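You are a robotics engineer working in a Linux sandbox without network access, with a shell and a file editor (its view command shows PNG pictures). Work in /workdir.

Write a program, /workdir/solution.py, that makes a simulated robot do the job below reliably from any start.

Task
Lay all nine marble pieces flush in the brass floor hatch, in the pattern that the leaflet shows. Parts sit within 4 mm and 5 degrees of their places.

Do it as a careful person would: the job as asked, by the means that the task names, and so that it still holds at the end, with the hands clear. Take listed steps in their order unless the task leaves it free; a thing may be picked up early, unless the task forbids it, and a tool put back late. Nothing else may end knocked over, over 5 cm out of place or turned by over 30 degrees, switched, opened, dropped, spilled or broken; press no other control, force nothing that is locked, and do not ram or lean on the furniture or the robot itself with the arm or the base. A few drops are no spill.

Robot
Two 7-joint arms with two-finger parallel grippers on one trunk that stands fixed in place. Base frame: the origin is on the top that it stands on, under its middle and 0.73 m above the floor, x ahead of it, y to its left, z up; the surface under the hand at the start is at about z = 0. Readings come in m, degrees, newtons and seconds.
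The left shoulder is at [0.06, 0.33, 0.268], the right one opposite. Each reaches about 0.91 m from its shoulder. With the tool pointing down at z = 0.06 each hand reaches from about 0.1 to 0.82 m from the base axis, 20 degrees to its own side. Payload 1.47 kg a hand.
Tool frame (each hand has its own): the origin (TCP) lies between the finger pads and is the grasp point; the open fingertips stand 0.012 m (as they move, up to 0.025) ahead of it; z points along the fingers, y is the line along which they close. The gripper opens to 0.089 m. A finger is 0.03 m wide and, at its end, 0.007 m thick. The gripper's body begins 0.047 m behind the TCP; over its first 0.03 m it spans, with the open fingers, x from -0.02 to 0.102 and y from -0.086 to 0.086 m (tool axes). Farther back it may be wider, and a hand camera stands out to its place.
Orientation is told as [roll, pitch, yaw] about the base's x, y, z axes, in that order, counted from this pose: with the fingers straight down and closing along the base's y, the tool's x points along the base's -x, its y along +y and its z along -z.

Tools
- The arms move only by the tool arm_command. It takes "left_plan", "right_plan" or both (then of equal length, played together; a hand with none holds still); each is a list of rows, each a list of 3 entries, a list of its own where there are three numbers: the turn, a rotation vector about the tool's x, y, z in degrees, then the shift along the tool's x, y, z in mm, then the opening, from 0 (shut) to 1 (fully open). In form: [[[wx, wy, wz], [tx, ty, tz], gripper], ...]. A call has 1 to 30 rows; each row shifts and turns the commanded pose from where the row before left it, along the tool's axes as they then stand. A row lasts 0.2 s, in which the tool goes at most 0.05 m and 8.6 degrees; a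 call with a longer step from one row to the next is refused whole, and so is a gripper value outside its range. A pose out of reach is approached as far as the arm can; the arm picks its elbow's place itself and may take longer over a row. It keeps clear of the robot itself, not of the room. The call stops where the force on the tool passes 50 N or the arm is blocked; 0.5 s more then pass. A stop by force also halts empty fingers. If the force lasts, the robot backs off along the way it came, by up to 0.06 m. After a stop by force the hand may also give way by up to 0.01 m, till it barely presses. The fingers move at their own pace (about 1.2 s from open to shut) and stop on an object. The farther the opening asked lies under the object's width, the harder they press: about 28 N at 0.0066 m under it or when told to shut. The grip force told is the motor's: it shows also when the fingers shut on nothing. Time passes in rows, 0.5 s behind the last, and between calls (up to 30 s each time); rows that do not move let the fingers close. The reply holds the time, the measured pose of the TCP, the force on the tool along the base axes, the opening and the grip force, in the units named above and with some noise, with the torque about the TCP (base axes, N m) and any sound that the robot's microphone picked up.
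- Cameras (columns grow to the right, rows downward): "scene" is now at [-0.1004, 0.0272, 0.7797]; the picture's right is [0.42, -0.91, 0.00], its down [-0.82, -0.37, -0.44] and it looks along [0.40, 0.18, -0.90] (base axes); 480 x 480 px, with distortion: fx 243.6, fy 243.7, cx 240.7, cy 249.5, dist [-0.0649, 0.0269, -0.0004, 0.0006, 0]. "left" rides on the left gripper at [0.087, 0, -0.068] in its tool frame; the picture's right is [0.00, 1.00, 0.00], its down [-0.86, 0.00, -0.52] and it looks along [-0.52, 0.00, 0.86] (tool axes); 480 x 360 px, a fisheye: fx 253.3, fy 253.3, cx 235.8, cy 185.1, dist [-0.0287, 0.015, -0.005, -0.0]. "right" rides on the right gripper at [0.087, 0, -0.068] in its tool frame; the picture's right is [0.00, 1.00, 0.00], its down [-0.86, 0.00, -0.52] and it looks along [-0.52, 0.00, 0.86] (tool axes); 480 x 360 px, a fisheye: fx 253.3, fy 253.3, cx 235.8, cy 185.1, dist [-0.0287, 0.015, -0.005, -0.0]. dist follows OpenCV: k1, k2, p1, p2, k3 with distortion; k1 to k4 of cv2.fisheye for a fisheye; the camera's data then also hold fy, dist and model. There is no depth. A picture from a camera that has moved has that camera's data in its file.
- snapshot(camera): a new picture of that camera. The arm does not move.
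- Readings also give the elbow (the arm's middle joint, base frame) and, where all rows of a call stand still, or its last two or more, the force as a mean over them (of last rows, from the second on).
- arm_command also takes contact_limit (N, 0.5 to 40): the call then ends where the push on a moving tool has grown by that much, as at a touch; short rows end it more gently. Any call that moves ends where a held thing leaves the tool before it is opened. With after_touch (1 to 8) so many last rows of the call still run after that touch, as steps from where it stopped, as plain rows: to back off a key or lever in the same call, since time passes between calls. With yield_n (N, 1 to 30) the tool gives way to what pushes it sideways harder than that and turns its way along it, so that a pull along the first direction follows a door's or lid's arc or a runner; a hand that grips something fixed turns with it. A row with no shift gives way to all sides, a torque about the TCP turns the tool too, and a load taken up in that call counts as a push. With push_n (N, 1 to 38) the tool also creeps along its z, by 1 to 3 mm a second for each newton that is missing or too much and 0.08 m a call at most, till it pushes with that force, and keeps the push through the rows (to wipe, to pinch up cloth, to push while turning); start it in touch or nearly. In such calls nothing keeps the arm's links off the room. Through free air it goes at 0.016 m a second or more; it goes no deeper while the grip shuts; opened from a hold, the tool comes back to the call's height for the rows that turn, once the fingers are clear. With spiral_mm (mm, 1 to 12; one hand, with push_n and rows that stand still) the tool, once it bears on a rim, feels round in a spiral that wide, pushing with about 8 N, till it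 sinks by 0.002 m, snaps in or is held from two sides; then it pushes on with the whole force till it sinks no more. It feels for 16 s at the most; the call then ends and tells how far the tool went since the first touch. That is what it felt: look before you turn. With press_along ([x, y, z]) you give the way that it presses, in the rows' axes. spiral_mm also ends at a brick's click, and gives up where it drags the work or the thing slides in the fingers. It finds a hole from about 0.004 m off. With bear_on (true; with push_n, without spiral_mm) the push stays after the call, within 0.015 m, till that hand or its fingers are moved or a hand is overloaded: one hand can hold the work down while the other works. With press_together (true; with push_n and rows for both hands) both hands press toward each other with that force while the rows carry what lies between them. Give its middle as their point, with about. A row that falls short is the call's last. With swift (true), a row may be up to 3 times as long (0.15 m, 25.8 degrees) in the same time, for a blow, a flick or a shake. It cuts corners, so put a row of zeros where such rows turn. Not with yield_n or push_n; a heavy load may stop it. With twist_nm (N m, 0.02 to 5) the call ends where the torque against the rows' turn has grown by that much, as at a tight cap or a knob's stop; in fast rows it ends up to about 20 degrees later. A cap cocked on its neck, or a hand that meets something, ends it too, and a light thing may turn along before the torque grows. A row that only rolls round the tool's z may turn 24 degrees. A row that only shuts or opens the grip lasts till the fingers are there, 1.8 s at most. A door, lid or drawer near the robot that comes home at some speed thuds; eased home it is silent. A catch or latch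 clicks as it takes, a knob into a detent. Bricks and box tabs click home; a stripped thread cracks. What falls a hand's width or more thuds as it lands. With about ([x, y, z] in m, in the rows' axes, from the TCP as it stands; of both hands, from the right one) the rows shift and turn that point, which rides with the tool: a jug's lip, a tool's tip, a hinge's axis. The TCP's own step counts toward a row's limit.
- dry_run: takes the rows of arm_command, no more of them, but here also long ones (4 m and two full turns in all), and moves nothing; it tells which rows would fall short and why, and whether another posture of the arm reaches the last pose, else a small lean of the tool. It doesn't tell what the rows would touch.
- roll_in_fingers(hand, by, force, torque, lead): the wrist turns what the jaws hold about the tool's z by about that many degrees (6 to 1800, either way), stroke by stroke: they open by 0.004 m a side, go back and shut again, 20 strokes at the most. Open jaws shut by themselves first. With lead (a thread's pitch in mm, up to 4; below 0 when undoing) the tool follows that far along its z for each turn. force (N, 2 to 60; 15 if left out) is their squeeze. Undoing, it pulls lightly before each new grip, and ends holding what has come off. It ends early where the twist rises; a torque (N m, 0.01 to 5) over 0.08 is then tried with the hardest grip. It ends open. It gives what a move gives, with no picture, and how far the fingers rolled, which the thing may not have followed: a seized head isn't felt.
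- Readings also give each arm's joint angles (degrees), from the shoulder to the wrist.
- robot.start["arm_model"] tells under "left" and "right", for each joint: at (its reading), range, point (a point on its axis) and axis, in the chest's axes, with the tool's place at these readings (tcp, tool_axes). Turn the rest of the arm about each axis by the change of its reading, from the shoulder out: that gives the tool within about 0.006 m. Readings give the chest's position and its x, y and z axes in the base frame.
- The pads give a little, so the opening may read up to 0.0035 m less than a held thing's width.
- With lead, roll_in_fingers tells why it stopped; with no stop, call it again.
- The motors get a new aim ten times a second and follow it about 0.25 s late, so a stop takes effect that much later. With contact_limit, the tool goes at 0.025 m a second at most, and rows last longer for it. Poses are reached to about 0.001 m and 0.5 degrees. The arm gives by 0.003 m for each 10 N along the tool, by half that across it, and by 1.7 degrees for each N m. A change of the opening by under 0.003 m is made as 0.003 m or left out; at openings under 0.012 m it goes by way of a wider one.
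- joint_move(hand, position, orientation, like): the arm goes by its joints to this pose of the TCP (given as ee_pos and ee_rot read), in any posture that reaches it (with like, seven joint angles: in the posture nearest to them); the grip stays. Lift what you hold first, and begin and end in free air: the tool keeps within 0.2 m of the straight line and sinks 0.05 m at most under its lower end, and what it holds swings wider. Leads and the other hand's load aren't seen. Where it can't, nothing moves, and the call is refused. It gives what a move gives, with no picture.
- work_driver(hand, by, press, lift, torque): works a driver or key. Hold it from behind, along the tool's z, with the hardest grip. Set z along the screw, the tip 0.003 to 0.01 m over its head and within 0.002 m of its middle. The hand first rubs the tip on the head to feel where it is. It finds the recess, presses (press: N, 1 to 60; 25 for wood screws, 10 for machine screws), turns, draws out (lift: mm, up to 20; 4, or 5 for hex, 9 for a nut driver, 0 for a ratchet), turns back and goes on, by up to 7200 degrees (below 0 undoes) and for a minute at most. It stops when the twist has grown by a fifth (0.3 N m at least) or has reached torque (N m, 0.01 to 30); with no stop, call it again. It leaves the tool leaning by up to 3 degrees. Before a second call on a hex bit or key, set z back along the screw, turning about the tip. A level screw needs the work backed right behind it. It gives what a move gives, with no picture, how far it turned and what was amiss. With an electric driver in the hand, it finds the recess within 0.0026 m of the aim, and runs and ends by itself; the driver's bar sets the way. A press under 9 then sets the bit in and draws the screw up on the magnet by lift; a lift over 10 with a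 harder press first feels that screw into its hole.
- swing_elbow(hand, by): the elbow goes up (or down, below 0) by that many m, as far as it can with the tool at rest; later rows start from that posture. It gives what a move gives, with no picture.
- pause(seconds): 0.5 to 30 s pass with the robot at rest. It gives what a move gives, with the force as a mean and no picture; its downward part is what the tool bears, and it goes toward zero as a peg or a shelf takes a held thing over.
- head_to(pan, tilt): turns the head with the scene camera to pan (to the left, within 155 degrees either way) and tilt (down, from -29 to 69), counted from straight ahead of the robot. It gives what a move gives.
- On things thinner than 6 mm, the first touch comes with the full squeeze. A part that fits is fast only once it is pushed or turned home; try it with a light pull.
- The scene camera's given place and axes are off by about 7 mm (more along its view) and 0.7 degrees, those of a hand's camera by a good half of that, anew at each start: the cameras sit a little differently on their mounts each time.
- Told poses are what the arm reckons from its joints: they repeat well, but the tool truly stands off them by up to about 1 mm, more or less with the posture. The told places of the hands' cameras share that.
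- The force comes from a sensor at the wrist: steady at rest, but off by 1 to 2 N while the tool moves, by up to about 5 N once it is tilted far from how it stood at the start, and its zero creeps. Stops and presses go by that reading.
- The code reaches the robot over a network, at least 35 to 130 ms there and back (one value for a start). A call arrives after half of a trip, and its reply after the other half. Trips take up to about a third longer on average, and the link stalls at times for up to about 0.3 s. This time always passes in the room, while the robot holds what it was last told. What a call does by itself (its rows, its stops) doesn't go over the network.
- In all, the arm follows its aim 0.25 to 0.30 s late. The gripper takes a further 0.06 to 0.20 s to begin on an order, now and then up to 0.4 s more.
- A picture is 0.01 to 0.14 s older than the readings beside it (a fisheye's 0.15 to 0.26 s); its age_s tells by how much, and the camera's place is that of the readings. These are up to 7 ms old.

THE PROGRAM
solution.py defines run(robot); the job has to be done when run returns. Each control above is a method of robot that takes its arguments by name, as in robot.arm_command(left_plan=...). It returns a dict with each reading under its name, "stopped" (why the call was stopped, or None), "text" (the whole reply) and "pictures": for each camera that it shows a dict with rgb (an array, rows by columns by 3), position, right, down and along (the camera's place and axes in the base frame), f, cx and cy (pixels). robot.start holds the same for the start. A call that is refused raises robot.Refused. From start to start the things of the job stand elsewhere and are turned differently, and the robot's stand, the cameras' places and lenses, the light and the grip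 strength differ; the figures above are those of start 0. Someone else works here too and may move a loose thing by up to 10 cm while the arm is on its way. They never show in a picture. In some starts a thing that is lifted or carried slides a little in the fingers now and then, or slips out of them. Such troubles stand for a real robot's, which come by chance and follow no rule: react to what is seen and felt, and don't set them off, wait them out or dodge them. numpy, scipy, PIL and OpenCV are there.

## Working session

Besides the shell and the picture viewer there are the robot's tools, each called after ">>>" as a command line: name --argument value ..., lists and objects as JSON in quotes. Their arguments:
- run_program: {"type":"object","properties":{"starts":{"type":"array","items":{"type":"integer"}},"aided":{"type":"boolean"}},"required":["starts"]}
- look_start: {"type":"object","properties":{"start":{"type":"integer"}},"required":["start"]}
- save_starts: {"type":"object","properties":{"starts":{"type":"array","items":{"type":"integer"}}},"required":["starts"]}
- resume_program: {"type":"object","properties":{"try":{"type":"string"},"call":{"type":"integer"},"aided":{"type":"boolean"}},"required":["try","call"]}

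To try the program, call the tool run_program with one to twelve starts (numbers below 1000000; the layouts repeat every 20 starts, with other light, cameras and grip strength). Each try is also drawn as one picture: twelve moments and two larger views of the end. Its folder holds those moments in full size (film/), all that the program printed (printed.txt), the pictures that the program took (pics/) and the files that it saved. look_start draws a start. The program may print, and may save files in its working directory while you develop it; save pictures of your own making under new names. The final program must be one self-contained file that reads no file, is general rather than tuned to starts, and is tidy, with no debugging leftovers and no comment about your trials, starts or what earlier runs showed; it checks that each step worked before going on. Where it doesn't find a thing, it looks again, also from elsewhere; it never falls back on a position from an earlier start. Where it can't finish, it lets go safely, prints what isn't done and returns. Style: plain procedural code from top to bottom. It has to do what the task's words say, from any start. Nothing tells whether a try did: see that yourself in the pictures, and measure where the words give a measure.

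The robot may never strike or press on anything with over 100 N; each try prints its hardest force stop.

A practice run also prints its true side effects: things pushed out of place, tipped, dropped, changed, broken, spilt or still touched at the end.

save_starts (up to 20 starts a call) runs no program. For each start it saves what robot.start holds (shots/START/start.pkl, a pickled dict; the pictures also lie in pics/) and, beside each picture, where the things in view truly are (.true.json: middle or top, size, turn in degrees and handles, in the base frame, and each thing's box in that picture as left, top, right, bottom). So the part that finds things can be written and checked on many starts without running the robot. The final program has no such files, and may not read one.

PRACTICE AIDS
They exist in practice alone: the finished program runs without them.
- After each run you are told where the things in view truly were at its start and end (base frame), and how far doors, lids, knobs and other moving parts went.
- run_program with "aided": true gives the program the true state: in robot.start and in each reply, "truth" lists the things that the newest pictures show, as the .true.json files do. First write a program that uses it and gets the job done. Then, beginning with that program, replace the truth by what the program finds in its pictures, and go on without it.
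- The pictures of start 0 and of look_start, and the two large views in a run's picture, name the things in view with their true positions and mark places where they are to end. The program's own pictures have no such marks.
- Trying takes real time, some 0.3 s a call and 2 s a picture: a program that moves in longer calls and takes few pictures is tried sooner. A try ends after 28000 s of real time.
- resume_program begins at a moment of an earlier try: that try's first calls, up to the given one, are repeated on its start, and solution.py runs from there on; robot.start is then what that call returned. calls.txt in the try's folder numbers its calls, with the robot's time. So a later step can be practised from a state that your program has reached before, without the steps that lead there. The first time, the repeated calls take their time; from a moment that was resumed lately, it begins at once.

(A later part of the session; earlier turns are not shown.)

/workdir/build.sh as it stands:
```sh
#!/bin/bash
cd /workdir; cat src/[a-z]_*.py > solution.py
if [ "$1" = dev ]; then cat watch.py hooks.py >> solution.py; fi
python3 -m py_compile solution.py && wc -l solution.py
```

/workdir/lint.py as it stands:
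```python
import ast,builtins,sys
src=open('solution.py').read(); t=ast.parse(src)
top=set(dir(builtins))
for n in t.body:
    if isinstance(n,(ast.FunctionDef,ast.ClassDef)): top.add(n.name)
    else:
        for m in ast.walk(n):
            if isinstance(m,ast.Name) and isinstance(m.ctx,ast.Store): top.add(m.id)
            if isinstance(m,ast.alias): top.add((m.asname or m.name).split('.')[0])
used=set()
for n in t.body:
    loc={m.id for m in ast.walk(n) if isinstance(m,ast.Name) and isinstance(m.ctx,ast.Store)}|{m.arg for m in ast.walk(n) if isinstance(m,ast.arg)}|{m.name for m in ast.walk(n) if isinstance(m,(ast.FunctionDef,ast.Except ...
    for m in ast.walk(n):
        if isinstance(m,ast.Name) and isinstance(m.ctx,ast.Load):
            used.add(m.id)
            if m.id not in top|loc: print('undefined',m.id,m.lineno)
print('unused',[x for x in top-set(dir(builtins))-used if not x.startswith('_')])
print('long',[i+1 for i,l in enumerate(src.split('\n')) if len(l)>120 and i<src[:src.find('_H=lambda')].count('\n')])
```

```bash
cd /workdir && W=170 ./p 044 258 | grep -E "best_plan|FORCED|drop|drag_clear|topple|turn_over|press_on|set_aside|END|lay " | cut -c1-150 | head -90
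```

```text
#60 best_plan ((5, 6, 7, 8), (0, 1)) -> (6, left, [0.0 0.0 23.9|y0.0], 1) 
#88 lay (left, strip, [0.0 0.0 24.5|y0.0 r0.0 p-0.2], 1) -> None (1)
#88 best_plan ((5, 6, 7), (0)) -> (6, left, [0.0 0.0 23.9|y0.0], 0) 
#121 lay (left, strip, [0.5 0.0 22.9|y0.0 r0.0 p0.1], 0) -> None (1, 0)
#121 best_plan ((5, 6), (2, 3)) -> (5, left, [0.0 0.0 23.9|y0.0], 2) 
#134 lay (left, strip, [0.3 0.0 23.5|y0.0 r0.0 p-0.4], 2) -> None (1, 0)
#140 best_plan ((5, 6), (2, 3)) -> (6, left, [0.0 0.0 23.9|y0.0], 2) 
#156 lay (left, strip, [0.0 0.0 22.7|y0.0 r0.0 p0.1], 2) -> None (1, 0)
#162 best_plan ((6), (2, 3)) -> (6, left, [0.0 0.0 23.9|y0.0], 2) 
#174 lay (left, strip, [0.1 0.0 22.9|y0.0 r0.0 p0.1], 2) -> None (1, 0)
#180 best_plan ((5, 6), (2, 3)) -> (5, left, [0.0 0.0 23.9|y0.0], 2) 
#214 lay (left, strip, [0.2 0.0 23.3|y0.0 r0.0 p0.1], 2) -> None (1, 0, 2)
#214 best_plan ((5), (3)) -> None 
#220 drag_clear (5) -> None 
#226 best_plan ((5), (3)) -> (5, left, [30.0 0.0 27.9|y0.0], None) 
#233 best_plan ((5), (3)) -> None 
#245 drag_clear (5) -> None 
#251 best_plan ((5), (3)) -> None 
#257 drag_clear (5) -> None 
#263 best_plan ((5), (3)) -> (5, right, [0.0 0.0 27.9|y0.0], None) 
#268 best_plan ((5), (3)) -> None 
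#280 drag_clear (5) -> None 
#286 best_plan ((5), (3)) -> None 
#292 drag_clear (5) -> None 
#298 best_plan ((5), (3)) -> (5, left, [15.0 0.0 27.9|y0.0], None) 
#310 best_plan ((5), (3)) -> (5, left, [30.0 0.0 27.9|y0.0], None) 
#313 best_plan ((5), (3)) -> None 
#317 drag_clear (5) -> None 
#323 best_plan ((5), (3)) -> (5, left, [0.0 0.0 27.9|y0.0], None) 
#328 best_plan ((5), (3)) -> (5, left, [-15.0 0.0 27.9|y0.0], None) 
#339 best_plan ((5), (3)) -> (5, left, [0.0 0.0 27.9|y180.0], None) 
#439 best_plan ((5), (3)) -> (5, right, [-45.0 0.0 27.9|y0.0], None) 
#448 best_plan ((5), (3)) -> None 
#454 drag_clear (5) -> None 
#460 best_plan ((5), (3)) -> None 
#466 drag_clear (5) -> None 
#472 best_plan ((5), (3)) -> None 
#486 drag_clear (5) -> None 
#492 best_plan ((5), (3)) -> None 
#504 drag_clear (5) -> None 
#516 best_plan ((5), (3)) -> None 
#528 drag_clear (5) -> None 
#534 best_plan ((5), (3)) -> None 
#546 drag_clear (5) -> None 
#552 best_plan ((5), (3)) -> (5, right, [-15.0 0.0 23.9|y180.0], 3) 
#564 lay (right, strip, [15.0 0.0 25.1|y180.0 r0.0 p0.1], 3) -> None (1, 0, 2)
#570 best_plan ((5), (3)) -> (5, right, [-15.0 0.0 23.9|y180.0], 3) 
#601 lay (right, strip, [14.7 -0.0 25.3|y180.0 r0.0 p0.1], 3) -> None (1, 0, 2, 3)
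#601 best_plan ((2, 3), (4, 5)) -> (3, right, [0.0 0.0 21.9|y90.0], 4) 
#637 lay (right, white, [0.4 0.0 21.2|y90.0 r0.2 p0.0], 4) -> None (1, 0, 2, 3, 4)
#637 best_plan ((2), (5)) -> (2, right, [0.0 0.0 21.9|y90.0], 5) 
#672 lay (right, white, [-0.4 0.0 21.0|y90.0], 5) -> None (1, 0, 2, 3, 4, 5)
#672 best_plan ((0, 1), (6, 7)) -> (0, right, [0.0 0.0 21.9|y90.0], 7) 
#684 lay (right, black, [0.4 0.0 21.4|y90.0], 7) -> None (1, 0, 2, 3, 4, 5)
#705 best_plan ((0, 2), (6, 7)) -> (2, right, [0.0 0.0 21.9|y0.0], 7) 
#735 lay (right, black, [-0.2 0.0 21.6|y0.0 r0.0 p-0.1], 7) -> None (1, 0, 2, 3, 4, 5, 7)
#735 best_plan ((0), (6)) -> (0, right, [0.0 0.0 21.9|y90.0], 6) 
#760 lay (right, black, [0.0 0.0 21.2|y90.0 r-0.1 p0.0], 6) -> None (1, 0, 2, 3, 4, 5, 7, 6)
#760 best_plan ((0), (8)) -> (0, right, [0.0 0.0 23.9|y90.0], 8) 
#781 lay (right, diamond, [-0.4 0.0 23.1|y90.0], 8) -> None (1, 0, 2, 3, 4, 5, 7, 6)
#787 best_plan ((0), (8)) -> None 
#801 drag_clear (0) -> None 
#807 best_plan ((0), (8)) -> (0, left, [0.0 0.0 23.9|y0.0], 8) 
#839 lay (left, diamond, [0.0 0.0 25.5|y0.0 r0.0 p-0.3], 8) -> None (1, 0, 2, 3, 4, 5, 7, 6, 8)
END calls 852 real 1614 laid [1, 0, 2, 3, 4, 5, 7, 6, 8]
```

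```bash
cd /workdir && ./build.sh && python3 lint.py && diff solution.py clean_v44.py && echo same && wc -l solution.py && cat m025.py && cat ev025.py
```

```text
1722 solution.py
unused ['run']
long []
same
1722 solution.py
import numpy as np
# hatch, then pieces (kind, x, y, turn) as told after run 025
R={
100:((.324,.23,-178),"s .321 .293 -178;w .297 .255 92;s .261 .228 -88;b .299 .203 -178;s .387 .232 92;w .351 .205 -88;s .327 .167 2;b .348 .257 3;d .324 .23 -132"),
101:((.302,.162,176),"s .298 .099 -4;w .278 .189 86;s .239 .165 -94;b .274 .137 176;s .365 .157 86;w .326 .134 -94;s .306 .224 176;b .33 .185 -4;d .302 .162 -48"),
102:((.333,.165,-99),"s .324 .103 -9;w .312 .195 81;s .271 .175 -99;b .303 .143 171;s .396 .156 81;w .355 .135 -99;s .343 .227 171;b .362 .187 -9;d .334 .165 34"),
103:((.339,.179,-86),"s .345 .116 4;w .311 .203 94;s .276 .174 -86;b .315 .151 -176;s .402 .184 94;w .367 .155 -85;s .334 .242 -176;b .363 .207 5;d .341 .18 140"),
104:((.3,.215,-90),"s .363 .215 90;w .274 .24 90;s .237 .215 -90;b .274 .189 -180;s .301 .152 0;w .326 .189 -90;s .3 .278 -180;b .326 .24 0;d .3 .215 45"),
105:((.31,.108,-96),"s .304 .045 -6;w .286 .136 84;s .247 .114 -96;b .281 .084 174;s .373 .101 84;w .333 .079 -96;s .316 .171 174;b .337 .13 -5;d .31 .108 39"),
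106:((.358,.168,-90),"s .357 .104 0;w .331 .194 90;s .294 .167 -90;b .332 .141 -180;s .421 .168 90;w .384 .142 -90;s .356 .231 -180;b .383 .194 0;d .356 .167 -45"),
107:((.3,.165,-90),"s .299 .228 -180;w .274 .191 90;s .237 .165 -90;b .326 .191 0;s .363 .166 90;w .326 .139 -90;s .3 .102 0;b .274 .139 -180;d .301 .166 135"),
108:((.269,.119,176),"s .265 .056 -4;w .246 .147 86;s .274 .182 176;b .242 .095 176;s .206 .123 -94;w .293 .091 -94;s .332 .115 86;b .296 .142 -4;d .269 .119 -51"),
109:((.316,.126,-86),"s .321 .063 4;w .288 .15 94;s .253 .122 -86;b .292 .098 -176;s .379 .131 94;w .344 .103 -86;s .312 .189 -176;b .34 .153 5;d .317 .126 49"),
110:((.359,.173,90),"s .422 .173 90;w .334 .199 90;s .297 .173 -90;b .334 .147 -180;s .36 .11 0;w .386 .147 -90;s .359 .237 -180;b .384 .199 0;d .359 .173 45"),
111:((.311,.159,80),"s .3 .097 -10;w .29 .189 80;s .249 .171 -100;b .281 .138 170;s .373 .148 80;w .332 .129 -100;s .323 .221 170;b .341 .181 -10;d .312 .161 -56"),
}
T={'s':[(.063,0,90),(-.063,0,-90),(0,.063,180),(0,-.063,0)],'w':[(-.0257,.0257,90),(.0257,-.0257,-90)],'b':[(.0257,.0257,0),(-.0257,-.0257,180)],'d':[(0,0,45)]}
for s,((hx,hy,a),txt) in R.items():
    a=(a+45)%90-45; c,n=np.cos(np.radians(a)),np.sin(np.radians(a)); out=[];used=set()
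    for it in txt.split(';'):
        k,x,y,t=it.split(); dx,dy=float(x)-hx,float(y)-hy; u,v=c*dx+n*dy,-n*dx+c*dy
        p=min(T[k],key=lambda p:np.hypot(p[0]-u,p[1]-v)); used.add(p); per=90 if k=='d' else 360
        out.append((np.hypot(p[0]-u,p[1]-v)*1e3,abs((float(t)-a-p[2]+per/2)%per-per/2),k))
    print(s,len(used),'worst mm %.1f %s'%(max(out)[0],max(out)[2]),'worst deg %.0f %s'%max((o[1],o[2]) for o in out))
import json,glob,os,sys,numpy as np
for d in sorted(glob.glob('runs/%s_start*'%sys.argv[1])):
    seq=[]
    for f in sorted(glob.glob(d+'/pics/*.json')):
        if 'true' in f: continue
        n,cam=os.path.basename(f)[:-5].split('_')[:2]
        if int(n)==0: continue
        if cam=='scene': seq.append('H'); continue
        j=json.load(open(f))
        C=np.column_stack([j[k] for k in('right','down','along')]); M=np.column_stack([[0,1,0],[-.857,0,-.515],[-.515,0,.857]])
        R=C@M.T; p=np.array(j['position'])-R@[.087,0,-.068]
        seq.append('%s%s:%d'%(cam[0],n,round(p[2]*1000)))
    print(d[-3:],' '.join(seq)); print()
```

>>> run_program --starts '[300,301,302,303,304,305,306,307,308,309,310,311]'

```text
start 300: the program ran to its end; ended at 576 s after 351 calls; force stops 0; side effects: none; picture: runs/045_start300/film.png
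truly, at the start (base frame, m): floor hatch middle [0.324, 0.23, 0.011], turned -178.0 degrees; amber border strip middle [0.185, 0.489, 0.016], turned -101.0 degrees; white marble tile middle [0.172, 0.068, 0.016], turned -86.0 degrees; amber border strip middle [0.24, 0.479, 0.016], turned 79.0 degrees; black marble tile middle [0.343, -0.112, 0.015], turned 175.0 degrees; amber border strip middle [0.295, 0.469, 0.016], turned -101.0 degrees; white marble tile middle [0.357, 0.019, 0.016], turned -15.0 degrees; amber border strip middle [0.367, 0.461, 0.016], turned -88.0 degrees; black marble tile middle [0.148, -0.054, 0.014], turned 2.0 degrees; amber diamond middle [0.243, -0.012, 0.016], turned 94.0 degrees; leaflet middle [0.553, 0.169, 0.133], turned -92.0 degrees; blue parts board middle [0.268, 0.474, 0.004], turned -101.0 degrees; blue parts board middle [0.255, -0.005, 0.004], turned -90.0 degrees
truly, at the end (base frame, m): floor hatch middle [0.324, 0.23, 0.011], turned -178.0 degrees; amber border strip middle [0.321, 0.293, 0.014], turned -178.0 degrees; white marble tile middle [0.297, 0.255, 0.014], turned 92.0 degrees; amber border strip middle [0.261, 0.227, 0.014], turned -88.0 degrees; black marble tile middle [0.348, 0.256, 0.014], turned 3.0 degrees; amber border strip middle [0.387, 0.232, 0.014], turned 92.0 degrees; white marble tile middle [0.351, 0.205, 0.014], turned -88.0 degrees; amber border strip middle [0.327, 0.167, 0.014], turned 2.0 degrees; black marble tile middle [0.299, 0.203, 0.014], turned -178.0 degrees; amber diamond middle [0.324, 0.229, 0.014], turned 138.0 degrees; blue parts board middle [0.268, 0.474, 0.004], turned -101.0 degrees; yellow napkin middle [0.237, 0.842, 0.023], its own corners [[0.224, 0.852,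 0.007], [0.273, 0.777, 0.005], [0.242, 0.806, 0.046], [0.25, 0.894, 0.005]], 15% lying open; white linen tub middle [0.25, 0.845, 0.015], turned -90.0 degrees
All nine pieces are laid.

start 301: the program ran to its end; ended at 691 s after 433 calls; force stops 0; side effects: none; picture: runs/045_start301/film.png
truly, at the start (base frame, m): floor hatch middle [0.302, 0.162, 0.011], turned 176.0 degrees; amber border strip middle [0.23, 0.367, 0.016], turned -90.0 degrees; white marble tile middle [0.222, 0.013, 0.016], turned 115.0 degrees; amber border strip middle [0.286, 0.367, 0.016], turned 90.0 degrees; black marble tile middle [0.34, -0.109, 0.016], turned 135.0 degrees; amber border strip middle [0.342, 0.366, 0.016], turned -90.0 degrees; white marble tile middle [0.389, -0.013, 0.016], turned -71.0 degrees; amber border strip middle [0.398, 0.366, 0.016], turned -90.0 degrees; black marble tile middle [0.191, -0.139, 0.013], turned -99.0 degrees; amber diamond middle [0.282, -0.019, 0.016], turned 169.0 degrees; leaflet middle [0.568, 0.114, 0.133], turned -87.0 degrees; blue parts board middle [0.31, -0.044, 0.004], turned -91.0 degrees; blue parts board middle [0.314, 0.366, 0.004], turned -90.0 degrees
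truly, at the end (base frame, m): floor hatch middle [0.302, 0.162, 0.011], turned 176.0 degrees; amber border strip middle [0.297, 0.099, 0.014], turned -4.0 degrees; white marble tile middle [0.326, 0.134, 0.014], turned -94.0 degrees; amber border strip middle [0.239, 0.165, 0.014], turned -94.0 degrees; black marble tile middle [0.274, 0.137, 0.014], turned 176.0 degrees; amber border strip middle [0.365, 0.158, 0.014], turned 86.0 degrees; white marble tile middle [0.277, 0.188, 0.014], turned 86.0 degrees; amber border strip middle [0.306, 0.224, 0.014], turned 176.0 degrees; black marble tile middle [0.329, 0.185, 0.014], turned -5.0 degrees; amber diamond middle [0.302, 0.162, 0.014], turned 42.0 degrees; yellow napkin middle [0.287, 0.792, 0.023], its own corners [[0.274, 0.802, 0.007], [0.323, 0.727, 0.005], [0.292, 0.756, 0.046], [0.3, 0.844, 0.005]], 15% lying open; white linen tub middle [0.3, 0.795, 0.015], turned -90.0 degrees; blue parts board middle [0.314, 0.366, 0.004], turned -90.0 degrees
All nine pieces are laid.

start 302: the program ran to its end; ended at 681 s after 430 calls; force stops 0; side effects: none; picture: runs/045_start302/film.png
truly, at the start (base frame, m): floor hatch middle [0.333, 0.165, 0.011], turned -99.0 degrees; amber border strip middle [0.231, 0.38, 0.016], turned -90.0 degrees; white marble tile middle [0.271, 0.025, 0.016], turned 104.0 degrees; amber border strip middle [0.286, 0.411, 0.016], turned 91.0 degrees; black marble tile middle [0.283, -0.135, 0.016], turned 161.0 degrees; amber border strip middle [0.343, 0.38, 0.016], turned -90.0 degrees; white marble tile middle [0.381, -0.012, 0.016], turned 150.0 degrees; amber border strip middle [0.399, 0.38, 0.016], turned -90.0 degrees; black marble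 tile middle [0.125, -0.147, 0.008], turned -74.0 degrees; amber diamond middle [0.305, -0.055, 0.016], turned -90.0 degrees; leaflet middle [0.573, 0.221, 0.133], turned -84.0 degrees; blue parts board middle [0.315, 0.38, 0.004], turned -90.0 degrees; blue parts board middle [0.305, -0.055, 0.004], turned -90.0 degrees
truly, at the end (base frame, m): floor hatch middle [0.333, 0.165, 0.011], turned -99.0 degrees; amber border strip middle [0.323, 0.103, 0.014], turned -9.0 degrees; white marble tile middle [0.355, 0.135, 0.014], turned -99.0 degrees; amber border strip middle [0.271, 0.174, 0.014], turned -99.0 degrees; black marble tile middle [0.303, 0.143, 0.014], turned 171.0 degrees; amber border strip middle [0.396, 0.156, 0.014], turned 81.0 degrees; white marble tile middle [0.311, 0.195, 0.014], turned 81.0 degrees; amber border strip middle [0.344, 0.227, 0.014], turned 171.0 degrees; black marble tile middle [0.363, 0.187, 0.014], turned -9.0 degrees; amber diamond middle [0.335, 0.166, 0.014], turned 36.0 degrees; yellow napkin middle [0.287, 0.792, 0.023], its own corners [[0.274, 0.802, 0.007], [0.323, 0.727, 0.005], [0.292, 0.756, 0.046], [0.3, 0.844, 0.005]], 15% lying open; blue parts board middle [0.315, 0.38, 0.004], turned -90.0 degrees; white linen tub middle [0.3, 0.795, 0.015], turned -90.0 degrees
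All nine pieces are laid.

start 303: the program ran to its end; ended at 592 s after 358 calls; force stops 0; side effects: none; picture: runs/045_start303/film.png
truly, at the start (base frame, m): floor hatch middle [0.339, 0.179, 0.011], turned -86.0 degrees; amber border strip middle [0.224, 0.418, 0.016], turned -76.0 degrees; white marble tile middle [0.283, 0.041, 0.016], turned -142.0 degrees; amber border strip middle [0.287, 0.38, 0.016], turned 90.0 degrees; black marble tile middle [0.346, -0.155, 0.016], turned 17.0 degrees; amber border strip middle [0.343, 0.38, 0.016], turned -90.0 degrees; white marble tile middle [0.414, -0.005, 0.014], turned 93.0 degrees; amber border strip middle [0.399, 0.38, 0.016], turned -90.0 degrees; black marble tile middle [0.134, -0.136, 0.008], turned 49.0 degrees; amber diamond middle [0.305, -0.055, 0.016], turned -90.0 degrees; leaflet middle [0.579, 0.173, 0.133], turned -85.0 degrees; blue parts board middle [0.305, -0.055, 0.004], turned -90.0 degrees; blue parts board middle [0.315, 0.38, 0.004], turned -90.0 degrees
truly, at the end (base frame, m): floor hatch middle [0.339, 0.179, 0.011], turned -86.0 degrees; amber border strip middle [0.344, 0.116, 0.014], turned 4.0 degrees; white marble tile middle [0.311, 0.202, 0.014], turned 94.0 degrees; amber border strip middle [0.276, 0.173, 0.014], turned -86.0 degrees; black marble tile middle [0.315, 0.151, 0.014], turned -176.0 degrees; amber border strip middle [0.402, 0.183, 0.014], turned 94.0 degrees; white marble tile middle [0.367, 0.155, 0.014], turned -86.0 degrees; amber border strip middle [0.334, 0.241, 0.014], turned -176.0 degrees; black marble tile middle [0.363, 0.206, 0.014], turned 4.0 degrees; amber diamond middle [0.34, 0.178, 0.014], turned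 -40.0 degrees; yellow napkin middle [0.287, 0.792, 0.023], its own corners [[0.274, 0.802, 0.007], [0.323, 0.727, 0.005], [0.292, 0.756, 0.046], [0.3, 0.844, 0.005]], 15% lying open; blue parts board middle [0.315, 0.38, 0.004], turned -90.0 degrees; white linen tub middle [0.3, 0.795, 0.015], turned -90.0 degrees
All nine pieces are laid.

start 304: the program ran to its end; ended at 582 s after 359 calls; force stops 0; side effects: none; picture: runs/045_start304/film.png
truly, at the start (base frame, m): floor hatch middle [0.3, 0.215, 0.011], turned -90.0 degrees; amber border strip middle [0.22, 0.458, 0.016], turned -96.0 degrees; white marble tile middle [0.238, 0.022, 0.016], turned 26.0 degrees; amber border strip middle [0.276, 0.452, 0.016], turned 84.0 degrees; black marble tile middle [0.348, -0.095, 0.016], turned -179.0 degrees; amber border strip middle [0.404, 0.519, 0.016], turned 20.0 degrees; white marble tile middle [0.377, -0.008, 0.016], turned -36.0 degrees; amber border strip middle [0.428, 0.378, 0.008], turned 76.0 degrees; black marble tile middle [0.222, -0.116, 0.013], turned 150.0 degrees; amber diamond middle [0.311, -0.008, 0.016], turned -96.0 degrees; leaflet middle [0.603, 0.173, 0.133], turned -93.0 degrees; blue parts board middle [0.311, -0.008, 0.004], turned -96.0 degrees; blue parts board middle [0.303, 0.449, 0.004], turned -96.0 degrees
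truly, at the end (base frame, m): floor hatch middle [0.3, 0.215, 0.011], turned -90.0 degrees; amber border strip middle [0.363, 0.215, 0.014], turned 90.0 degrees; white marble tile middle [0.274, 0.241, 0.014], turned 90.0 degrees; amber border strip middle [0.237, 0.215, 0.014], turned -90.0 degrees; black marble tile middle [0.274, 0.189, 0.014], turned 180.0 degrees; amber border strip middle [0.299, 0.152, 0.014], turned 0.0 degrees; white marble tile middle [0.326, 0.189, 0.014], turned -90.0 degrees; amber border strip middle [0.3, 0.278, 0.014], turned 180.0 degrees; black marble tile middle [0.326, 0.241, 0.014], turned 0.0 degrees; amber diamond middle [0.3, 0.215, 0.014], turned -135.0 degrees; blue parts board middle [0.304, 0.449, 0.004], turned -96.0 degrees; yellow napkin middle [0.287, 0.842, 0.023], its own corners [[0.274, 0.852, 0.007], [0.323, 0.777, 0.005], [0.292, 0.806, 0.046], [0.3, 0.894, 0.005]], 15% lying open; white linen tub middle [0.3, 0.845, 0.015], turned -90.0 degrees
All nine pieces are laid.

start 305: the program ran to its end; ended at 810 s after 517 calls; force stops 0; side effects: none; picture: runs/045_start305/film.png
truly, at the start (base frame, m): floor hatch middle [0.31, 0.108, 0.011], turned -96.0 degrees; amber border strip middle [0.243, 0.346, 0.016], turned -77.0 degrees; white marble tile middle [0.225, -0.054, 0.016], turned -36.0 degrees; amber border strip middle [0.296, 0.38, 0.016], turned -75.0 degrees; black marble tile middle [0.393, -0.195, 0.016], turned 41.0 degrees; amber border strip middle [0.352, 0.372, 0.016], turned -77.0 degrees; white marble tile middle [0.338, -0.031, 0.016], turned -62.0 degrees; amber border strip middle [0.432, 0.414, 0.015], turned -91.0 degrees; black marble tile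 middle [0.193, -0.191, 0.014], turned 123.0 degrees; amber diamond middle [0.305, -0.105, 0.016], turned -90.0 degrees; leaflet middle [0.588, 0.083, 0.133], turned -95.0 degrees; blue parts board middle [0.305, -0.105, 0.004], turned -90.0 degrees; blue parts board middle [0.325, 0.366, 0.004], turned -77.0 degrees
truly, at the end (base frame, m): floor hatch middle [0.31, 0.108, 0.011], turned -96.0 degrees; amber border strip middle [0.317, 0.171, 0.014], turned 174.0 degrees; white marble tile middle [0.286, 0.136, 0.014], turned 84.0 degrees; amber border strip middle [0.247, 0.114, 0.014], turned -96.0 degrees; black marble tile middle [0.339, 0.131, 0.014], turned -6.0 degrees; amber border strip middle [0.373, 0.102, 0.014], turned 84.0 degrees; white marble tile middle [0.333, 0.079, 0.014], turned -96.0 degrees; amber border strip middle [0.304, 0.045, 0.014], turned -6.0 degrees; black marble tile middle [0.282, 0.086, 0.014], turned 175.0 degrees; amber diamond middle [0.311, 0.109, 0.014], turned 40.0 degrees; yellow napkin middle [0.287, 0.742, 0.023], its own corners [[0.274, 0.752, 0.007], [0.323, 0.677, 0.005], [0.292, 0.706, 0.046], [0.3, 0.794, 0.005]], 15% lying open; white linen tub middle [0.3, 0.745, 0.015], turned -90.0 degrees; blue parts board middle [0.325, 0.366, 0.004], turned -77.0 degrees
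All nine pieces are laid.

start 306: the program ran to its end; ended at 640 s after 397 calls; force stops 0; side effects: none; picture: runs/045_start306/film.png
truly, at the start (base frame, m): floor hatch middle [0.358, 0.168, 0.011], turned -90.0 degrees; amber border strip middle [0.23, 0.423, 0.016], turned -92.0 degrees; white marble tile middle [0.24, 0.016, 0.016], turned 5.0 degrees; amber border strip middle [0.285, 0.421, 0.016], turned 88.0 degrees; black marble tile middle [0.415, -0.1, 0.015], turned 71.0 degrees; amber border strip middle [0.341, 0.418, 0.016], turned -92.0 degrees; white marble tile middle [0.376, -0.011, 0.016], turned 14.0 degrees; amber border strip middle [0.411, 0.38, 0.016], turned -118.0 degrees; black marble tile middle [0.221, -0.155, 0.015], turned 128.0 degrees; amber diamond middle [0.305, -0.038, 0.016], turned -85.0 degrees; leaflet middle [0.597, 0.128, 0.133], turned -89.0 degrees; blue parts board middle [0.305, -0.038, 0.004], turned -85.0 degrees; blue parts board middle [0.313, 0.42, 0.004], turned -92.0 degrees
truly, at the end (base frame, m): floor hatch middle [0.358, 0.168, 0.011], turned -90.0 degrees; amber border strip middle [0.358, 0.105, 0.014], turned 0.0 degrees; white marble tile middle [0.331, 0.193, 0.014], turned 90.0 degrees; amber border strip middle [0.294, 0.166, 0.014], turned -90.0 degrees; black marble tile middle [0.332, 0.141, 0.014], turned -180.0 degrees; amber border strip middle [0.421, 0.168, 0.014], turned 90.0 degrees; white marble tile middle [0.384, 0.142, 0.014], turned -90.0 degrees; amber border strip middle [0.357, 0.231, 0.014], turned -180.0 degrees; black marble tile middle [0.383, 0.193, 0.014], turned 1.0 degrees; amber diamond middle [0.358, 0.167, 0.014], turned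 46.0 degrees; blue parts board middle [0.313, 0.42, 0.004], turned -92.0 degrees; yellow napkin middle [0.287, 0.792, 0.023], its own corners [[0.274, 0.802, 0.007], [0.323, 0.727, 0.005], [0.292, 0.756, 0.046], [0.3, 0.844, 0.005]], 15% lying open; white linen tub middle [0.3, 0.795, 0.015], turned -90.0 degrees
All nine pieces are laid.

start 307: the program ran to its end; ended at 582 s after 356 calls; force stops 0; side effects: none; picture: runs/045_start307/film.png
truly, at the start (base frame, m): floor hatch middle [0.3, 0.165, 0.011], turned -90.0 degrees; amber border strip middle [0.23, 0.366, 0.016], turned -90.0 degrees; white marble tile middle [0.27, 0.031, 0.016], turned 177.0 degrees; amber border strip middle [0.286, 0.367, 0.016], turned 90.0 degrees; black marble tile middle [0.393, -0.11, 0.016], turned 141.0 degrees; amber border strip middle [0.335, 0.468, 0.015], turned 88.0 degrees; white marble tile middle [0.367, 0.027, 0.016], turned 134.0 degrees; amber border strip middle [0.398, 0.367, 0.016], turned -90.0 degrees; black marble tile middle [0.189, -0.114, 0.013], turned -178.0 degrees; amber diamond middle [0.306, -0.053, 0.016], turned -91.0 degrees; leaflet middle [0.569, 0.115, 0.133], turned -86.0 degrees; blue parts board middle [0.306, -0.053, 0.004], turned -91.0 degrees; blue parts board middle [0.314, 0.367, 0.004], turned -90.0 degrees
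truly, at the end (base frame, m): floor hatch middle [0.3, 0.165, 0.011], turned -90.0 degrees; amber border strip middle [0.3, 0.102, 0.014], turned 0.0 degrees; white marble tile middle [0.274, 0.191, 0.014], turned 90.0 degrees; amber border strip middle [0.237, 0.165, 0.014], turned -90.0 degrees; black marble tile middle [0.274, 0.14, 0.014], turned 180.0 degrees; amber border strip middle [0.363, 0.165, 0.014], turned 90.0 degrees; white marble tile middle [0.326, 0.139, 0.014], turned -90.0 degrees; amber border strip middle [0.3, 0.228, 0.014], turned -180.0 degrees; black marble tile middle [0.325, 0.191, 0.014], turned 0.0 degrees; amber diamond middle [0.301, 0.165, 0.014], turned 45.0 degrees; yellow napkin middle [0.287, 0.792, 0.023], its own corners [[0.274, 0.802, 0.007], [0.323, 0.727, 0.005], [0.292, 0.756, 0.046], [0.3, 0.844, 0.005]], 15% lying open; white linen tub middle [0.3, 0.795, 0.015], turned -90.0 degrees; blue parts board middle [0.314, 0.367, 0.004], turned -90.0 degrees
All nine pieces are laid.

start 308: the program ran to its end; ended at 676 s after 432 calls; force stops 0; side effects: none; picture: runs/045_start308/film.png
truly, at the start (base frame, m): floor hatch middle [0.269, 0.119, 0.011], turned 176.0 degrees; amber border strip middle [0.181, 0.33, 0.016], turned -90.0 degrees; white marble tile middle [0.209, -0.023, 0.016], turned 125.0 degrees; amber border strip middle [0.237, 0.33, 0.016], turned 90.0 degrees; black marble tile middle [0.348, -0.146, 0.016], turned -142.0 degrees; amber border strip middle [0.293, 0.33, 0.016], turned -90.0 degrees; white marble tile middle [0.361, -0.019, 0.015], turned -113.0 degrees; amber border strip middle [0.349, 0.33, 0.016], turned -90.0 degrees; black marble tile middle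 [0.166, -0.152, 0.016], turned -63.0 degrees; amber diamond middle [0.255, -0.105, 0.016], turned -90.0 degrees; leaflet middle [0.522, 0.165, 0.133], turned -90.0 degrees; blue parts board middle [0.255, -0.105, 0.004], turned -90.0 degrees; blue parts board middle [0.265, 0.33, 0.004], turned -90.0 degrees
truly, at the end (base frame, m): floor hatch middle [0.269, 0.119, 0.011], turned 176.0 degrees; amber border strip middle [0.265, 0.056, 0.014], turned -4.0 degrees; white marble tile middle [0.245, 0.147, 0.014], turned 86.0 degrees; amber border strip middle [0.274, 0.182, 0.014], turned 176.0 degrees; black marble tile middle [0.297, 0.143, 0.014], turned -4.0 degrees; amber border strip middle [0.206, 0.123, 0.014], turned -94.0 degrees; white marble tile middle [0.293, 0.091, 0.014], turned -94.0 degrees; amber border strip middle [0.332, 0.115, 0.014], turned 86.0 degrees; black marble tile middle [0.241, 0.095, 0.014], turned 176.0 degrees; amber diamond middle [0.27, 0.119, 0.014], turned 131.0 degrees; yellow napkin middle [0.237, 0.742, 0.023], its own corners [[0.224, 0.752, 0.007], [0.273, 0.677, 0.005], [0.242, 0.706, 0.046], [0.25, 0.794, 0.005]], 15% lying open; white linen tub middle [0.25, 0.745, 0.015], turned -90.0 degrees; blue parts board middle [0.265, 0.33, 0.004], turned -90.0 degrees
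All nine pieces are laid.

start 309: the program ran to its end; ended at 880 s after 544 calls; force stops 0; side effects: none; picture: runs/045_start309/film.png
truly, at the start (base frame, m): floor hatch middle [0.316, 0.126, 0.011], turned -86.0 degrees; amber border strip middle [0.214, 0.336, 0.016], turned 93.0 degrees; white marble tile middle [0.211, -0.054, 0.016], turned -19.0 degrees; amber border strip middle [0.287, 0.33, 0.016], turned 90.0 degrees; black marble tile middle [0.384, -0.149, 0.016], turned 29.0 degrees; amber border strip middle [0.343, 0.33, 0.016], turned -90.0 degrees; white marble tile middle [0.357, -0.025, 0.016], turned 17.0 degrees; amber border strip middle [0.399, 0.33, 0.016], turned -90.0 degrees; black marble tile middle [0.157, -0.168, 0.008], turned 170.0 degrees; amber diamond middle [0.289, -0.047, 0.016], turned -73.0 degrees; leaflet middle [0.552, 0.052, 0.133], turned -91.0 degrees; blue parts board middle [0.315, 0.33, 0.004], turned -90.0 degrees; blue parts board middle [0.305, -0.105, 0.004], turned -90.0 degrees
truly, at the end (base frame, m): floor hatch middle [0.316, 0.126, 0.011], turned -86.0 degrees; amber border strip middle [0.321, 0.063, 0.014], turned 4.0 degrees; white marble tile middle [0.288, 0.15, 0.014], turned 94.0 degrees; amber border strip middle [0.254, 0.121, 0.014], turned -86.0 degrees; black marble tile middle [0.292, 0.098, 0.014], turned -176.0 degrees; amber border strip middle [0.379, 0.13, 0.014], turned 94.0 degrees; white marble tile middle [0.344, 0.102, 0.014], turned -86.0 degrees; amber border strip middle [0.312, 0.189, 0.014], turned -176.0 degrees; black marble tile middle [0.34, 0.153, 0.014], turned 5.0 degrees; amber diamond middle [0.317, 0.127, 0.014], turned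 -40.0 degrees; yellow napkin middle [0.287, 0.742, 0.023], its own corners [[0.274, 0.752, 0.007], [0.323, 0.677, 0.005], [0.292, 0.706, 0.046], [0.3, 0.794, 0.005]], 15% lying open; white linen tub middle [0.3, 0.745, 0.015], turned -90.0 degrees; blue parts board middle [0.315, 0.33, 0.004], turned -90.0 degrees
All nine pieces are laid.

start 310: the program ran to its end; ended at 593 s after 384 calls; force stops 0; side effects: none; picture: runs/045_start310/film.png
truly, at the start (base frame, m): floor hatch middle [0.359, 0.173, 0.011], turned 90.0 degrees; amber border strip middle [0.222, 0.428, 0.016], turned 69.0 degrees; white marble tile middle [0.291, 0.028, 0.016], turned -150.0 degrees; amber border strip middle [0.281, 0.393, 0.016], turned 87.0 degrees; black marble tile middle [0.405, -0.114, 0.016], turned 105.0 degrees; amber border strip middle [0.361, 0.386, 0.016], turned -97.0 degrees; white marble tile middle [0.394, 0.002, 0.016], turned 71.0 degrees; amber border strip middle [0.417, 0.473, 0.016], turned 88.0 degrees; black marble tile middle [0.108, -0.171, 0.008], turned 126.0 degrees; amber diamond middle [0.305, -0.055, 0.016], turned -90.0 degrees; leaflet middle [0.578, 0.232, 0.133], turned -86.0 degrees; blue parts board middle [0.305, -0.055, 0.004], turned -90.0 degrees; blue parts board middle [0.309, 0.391, 0.004], turned -93.0 degrees
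truly, at the end (base frame, m): floor hatch middle [0.359, 0.173, 0.011], turned 90.0 degrees; amber border strip middle [0.358, 0.237, 0.014], turned -180.0 degrees; white marble tile middle [0.333, 0.199, 0.014], turned 90.0 degrees; amber border strip middle [0.296, 0.173, 0.014], turned -90.0 degrees; black marble tile middle [0.333, 0.147, 0.014], turned -180.0 degrees; amber border strip middle [0.422, 0.173, 0.014], turned 90.0 degrees; white marble tile middle [0.385, 0.147, 0.014], turned -90.0 degrees; amber border strip middle [0.36, 0.11, 0.014], turned 0.0 degrees; black marble tile middle [0.385, 0.198, 0.014], turned 0.0 degrees; amber diamond middle [0.36, 0.173, 0.014], turned -135.0 degrees; yellow napkin middle [0.287, 0.792, 0.023], its own corners [[0.274, 0.802, 0.007], [0.323, 0.727, 0.005], [0.292, 0.756, 0.046], [0.3, 0.844, 0.005]], 15% lying open; blue parts board middle [0.309, 0.391, 0.004], turned -93.0 degrees; white linen tub middle [0.3, 0.795, 0.015], turned -90.0 degrees
All nine pieces are laid.

start 311: the program ran to its end; ended at 602 s after 384 calls; force stops 0; side effects: none; picture: runs/045_start311/film.png
truly, at the start (base frame, m): floor hatch middle [0.311, 0.159, 0.011], turned 80.0 degrees; amber border strip middle [0.208, 0.345, 0.016], turned -101.0 degrees; white marble tile middle [0.283, 0.007, 0.016], turned 122.0 degrees; amber border strip middle [0.287, 0.38, 0.016], turned 90.0 degrees; black marble tile middle [0.401, -0.154, 0.016], turned -1.0 degrees; amber border strip middle [0.343, 0.38, 0.016], turned -90.0 degrees; white marble tile middle [0.368, -0.025, 0.016], turned -85.0 degrees; amber border strip middle [0.399, 0.38, 0.016], turned -90.0 degrees; black marble tile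 middle [0.187, -0.151, 0.012], turned -177.0 degrees; amber diamond middle [0.212, 0.005, 0.016], turned 80.0 degrees; leaflet middle [0.59, 0.226, 0.133], turned -86.0 degrees; blue parts board middle [0.304, -0.056, 0.004], turned -89.0 degrees; blue parts board middle [0.315, 0.38, 0.004], turned -90.0 degrees
truly, at the end (base frame, m): floor hatch middle [0.311, 0.159, 0.011], turned 79.0 degrees; amber border strip middle [0.3, 0.097, 0.014], turned -11.0 degrees; white marble tile middle [0.29, 0.19, 0.014], turned 79.0 degrees; amber border strip middle [0.249, 0.171, 0.014], turned -101.0 degrees; black marble tile middle [0.281, 0.138, 0.014], turned 169.0 degrees; amber border strip middle [0.373, 0.148, 0.014], turned 79.0 degrees; white marble tile middle [0.332, 0.129, 0.014], turned -101.0 degrees; amber border strip middle [0.322, 0.222, 0.014], turned 169.0 degrees; black marble tile middle [0.341, 0.18, 0.014], turned -11.0 degrees; amber diamond middle [0.311, 0.159, 0.014], turned 125.0 degrees; yellow napkin middle [0.287, 0.792, 0.023], its own corners [[0.274, 0.802, 0.007], [0.323, 0.727, 0.005], [0.292, 0.756, 0.046], [0.3, 0.844, 0.005]], 15% lying open; blue parts board middle [0.315, 0.38, 0.004], turned -90.0 degrees; white linen tub middle [0.3, 0.795, 0.015], turned -90.0 degrees
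All nine pieces are laid.
```

```bash
cd /workdir && cat > meas.py <<'E'
import numpy as np
T={'s':[(.063,0,90),(-.063,0,-90),(0,.063,180),(0,-.063,0)],'w':[(-.0257,.0257,90),(.0257,-.0257,-90)],'b':[(.0257,.0257,0),(-.0257,-.0257,180)],'d':[(0,0,45)]}
def report(R):
  for s,((hx,hy,a),txt) in R.items():
    a=(a+45)%90-45; c,n=np.cos(np.radians(a)),np.sin(np.radians(a)); out=[];used=set()
    for it in txt.split(';'):
        k,x,y,t=it.split(); dx,dy=float(x)-hx,float(y)-hy; u,v=c*dx+n*dy,-n*dx+c*dy
        p=min(T[k],key=lambda p:np.hypot(p[0]-u,p[1]-v)); used.add(p); per=90 if k=='d' else 360
        out.append((np.hypot(p[0]-u,p[1]-v)*1e3,abs((float(t)-a-p[2]+per/2)%per-per/2),k))
    print(s,len(used),'worst mm %.1f %s'%(max(out)[0],max(out)[2]),'worst deg %.0f %s'%max((o[1],o[2]) for o in out))
E
cat > m045.py <<'E'
from meas import report
report({
300:((.324,.23,-178),"s .321 .293 -178;w .297 .255 92;s .261 .227 -88;b .348 .256 3;s .387 .232 92;w .351 .205 -88;s .327 .167 2;b .299 .203 -178;d .324 .229 138"),
301:((.302,.162,176),"s .297 .099 -4;w .326 .134 -94;s .239 .165 -94;b .274 .137 176;s .365 .158 86;w .277 .188 86;s .306 .224 176;b .329 .185 -5;d .302 .162 42"),
302:((.333,.165,-99),"s .323 .103 -9;w .355 .135 -99;s .271 .174 -99;b .303 .143 171;s .396 .156 81;w .311 .195 81;s .344 .227 171;b .363 .187 -9;d .335 .166 36"),
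303:((.339,.179,-86),"s .344 .116 4;w .311 .202 94;s .276 .173 -86;b .315 .151 -176;s .402 .183 94;w .367 .155 -86;s .334 .241 -176;b .363 .206 4;d .34 .178 -40"),
304:((.3,.215,-90),"s .363 .215 90;w .274 .241 90;s .237 .215 -90;b .274 .189 180;s .299 .152 0;w .326 .189 -90;s .3 .278 180;b .326 .241 0;d .3 .215 -135"),
305:((.31,.108,-96),"s .317 .171 174;w .286 .136 84;s .247 .114 -96;b .339 .131 -6;s .373 .102 84;w .333 .079 -96;s .304 .045 -6;b .282 .086 175;d .311 .109 40"),
306:((.358,.168,-90),"s .358 .105 0;w .331 .193 90;s .294 .166 -90;b .332 .141 -180;s .421 .168 90;w .384 .142 -90;s .357 .231 -180;b .383 .193 1;d .358 .167 46"),
307:((.3,.165,-90),"s .3 .102 0;w .274 .191 90;s .237 .165 -90;b .274 .14 180;s .363 .165 90;w .326 .139 -90;s .3 .228 -180;b .325 .191 0;d .301 .165 45"),
308:((.269,.119,176),"s .265 .056 -4;w .245 .147 86;s .274 .182 176;b .297 .143 -4;s .206 .123 -94;w .293 .091 -94;s .332 .115 86;b .241 .095 176;d .27 .119 131"),
309:((.316,.126,-86),"s .321 .063 4;w .288 .15 94;s .254 .121 -86;b .292 .098 -176;s .379 .13 94;w .344 .102 -86;s .312 .189 -176;b .34 .153 5;d .317 .127 -40"),
310:((.359,.173,90),"s .358 .237 -180;w .333 .199 90;s .296 .173 -90;b .333 .147 -180;s .422 .173 90;w .385 .147 -90;s .36 .11 0;b .385 .198 0;d .36 .173 -135"),
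311:((.311,.159,79),"s .3 .097 -11;w .29 .19 79;s .249 .171 -101;b .281 .138 169;s .373 .148 79;w .332 .129 -101;s .322 .222 169;b .341 .18 -11;d .311 .159 125"),
})
E
python3 m045.py; cat cs.py | head -30; cat off.py | head -30
```

```text
300 9 worst mm 1.0 d worst deg 1 d
301 9 worst mm 1.8 w worst deg 1 d
302 9 worst mm 2.2 d worst deg 0 w
303 9 worst mm 1.6 s worst deg 1 d
304 9 worst mm 1.0 s worst deg 0 w
305 9 worst mm 1.4 d worst deg 1 d
306 9 worst mm 2.2 s worst deg 1 d
307 9 worst mm 1.0 d worst deg 0 w
308 9 worst mm 1.0 d worst deg 0 w
309 9 worst mm 1.4 d worst deg 1 d
310 9 worst mm 1.4 s worst deg 0 w
311 9 worst mm 1.5 s worst deg 1 d
import sys,glob,cv2,numpy as np
def sheet(rows,out,run='025',w=300):
    h=w*3//4; n=max(len(r[1]) for r in rows); img=np.zeros((h*len(rows),w*n,3),np.uint8)
    for i,(s,calls) in enumerate(rows):
        for j,c in enumerate(calls):
            f=[f for f in glob.glob('runs/%s_start%d/pics/%03d_*.png'%(run,s,c))][0]
            im=cv2.resize(cv2.imread(f),(w,h),interpolation=cv2.INTER_AREA)
            im=(255*(im/255.)**0.75).astype(np.uint8)
            cv2.putText(im,'%d #%d'%(s,c),(4,16),0,0.55,(0,255,0),2); img[i*h:(i+1)*h,j*w:(j+1)*w]=im
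    cv2.imwrite(out,img)
if __name__=='__main__':
    sheet([(100,[330,335,355,359,367]),(102,[272,277,285,290,300]),(102,[403,408,422,426,432]),(105,[382,386,401,405,414]),(106,[111,116,121,126,134])],'v/a.png')
    sheet([(107,[270,297,300,398,402]),(107,[405,408,411,416,423]),(108,[183,188,209,213,222]),(108,[389,393,407,410,421]),(109,[179,183,199,203,214]),(111,[180,184,201,205,214]),(111,[357,359,361,366,370])],'v/b.png',w=280)
from dev import *
import os
NOM=np.eye(4); NOM[:3,:3]=Rotation.from_matrix(np.column_stack([[0,1,0],[-.857,0,-.515],[-.515,0,.857]])).as_matrix(); NOM[:3,3]=.087,0,-.068
def pic(d,n):
    f=glob.glob('/workdir/runs/%s/pics/%03d_*.png'%(d,n))[0]
    j=json.load(open(f[:-4]+'.json')); j['rgb']=np.array(Image.open(f).convert('RGB')); j['hand']=f[:-4].split('_')[-1]; return j
def hview(d,n,mount=np.eye(4),width=0.089,brass=1.13):
    j=pic(d,n); cam=make_view(j)['pose']
    return dict(make_view(j,mount,cam@inverse(NOM),width),brass=brass,n=n)
```

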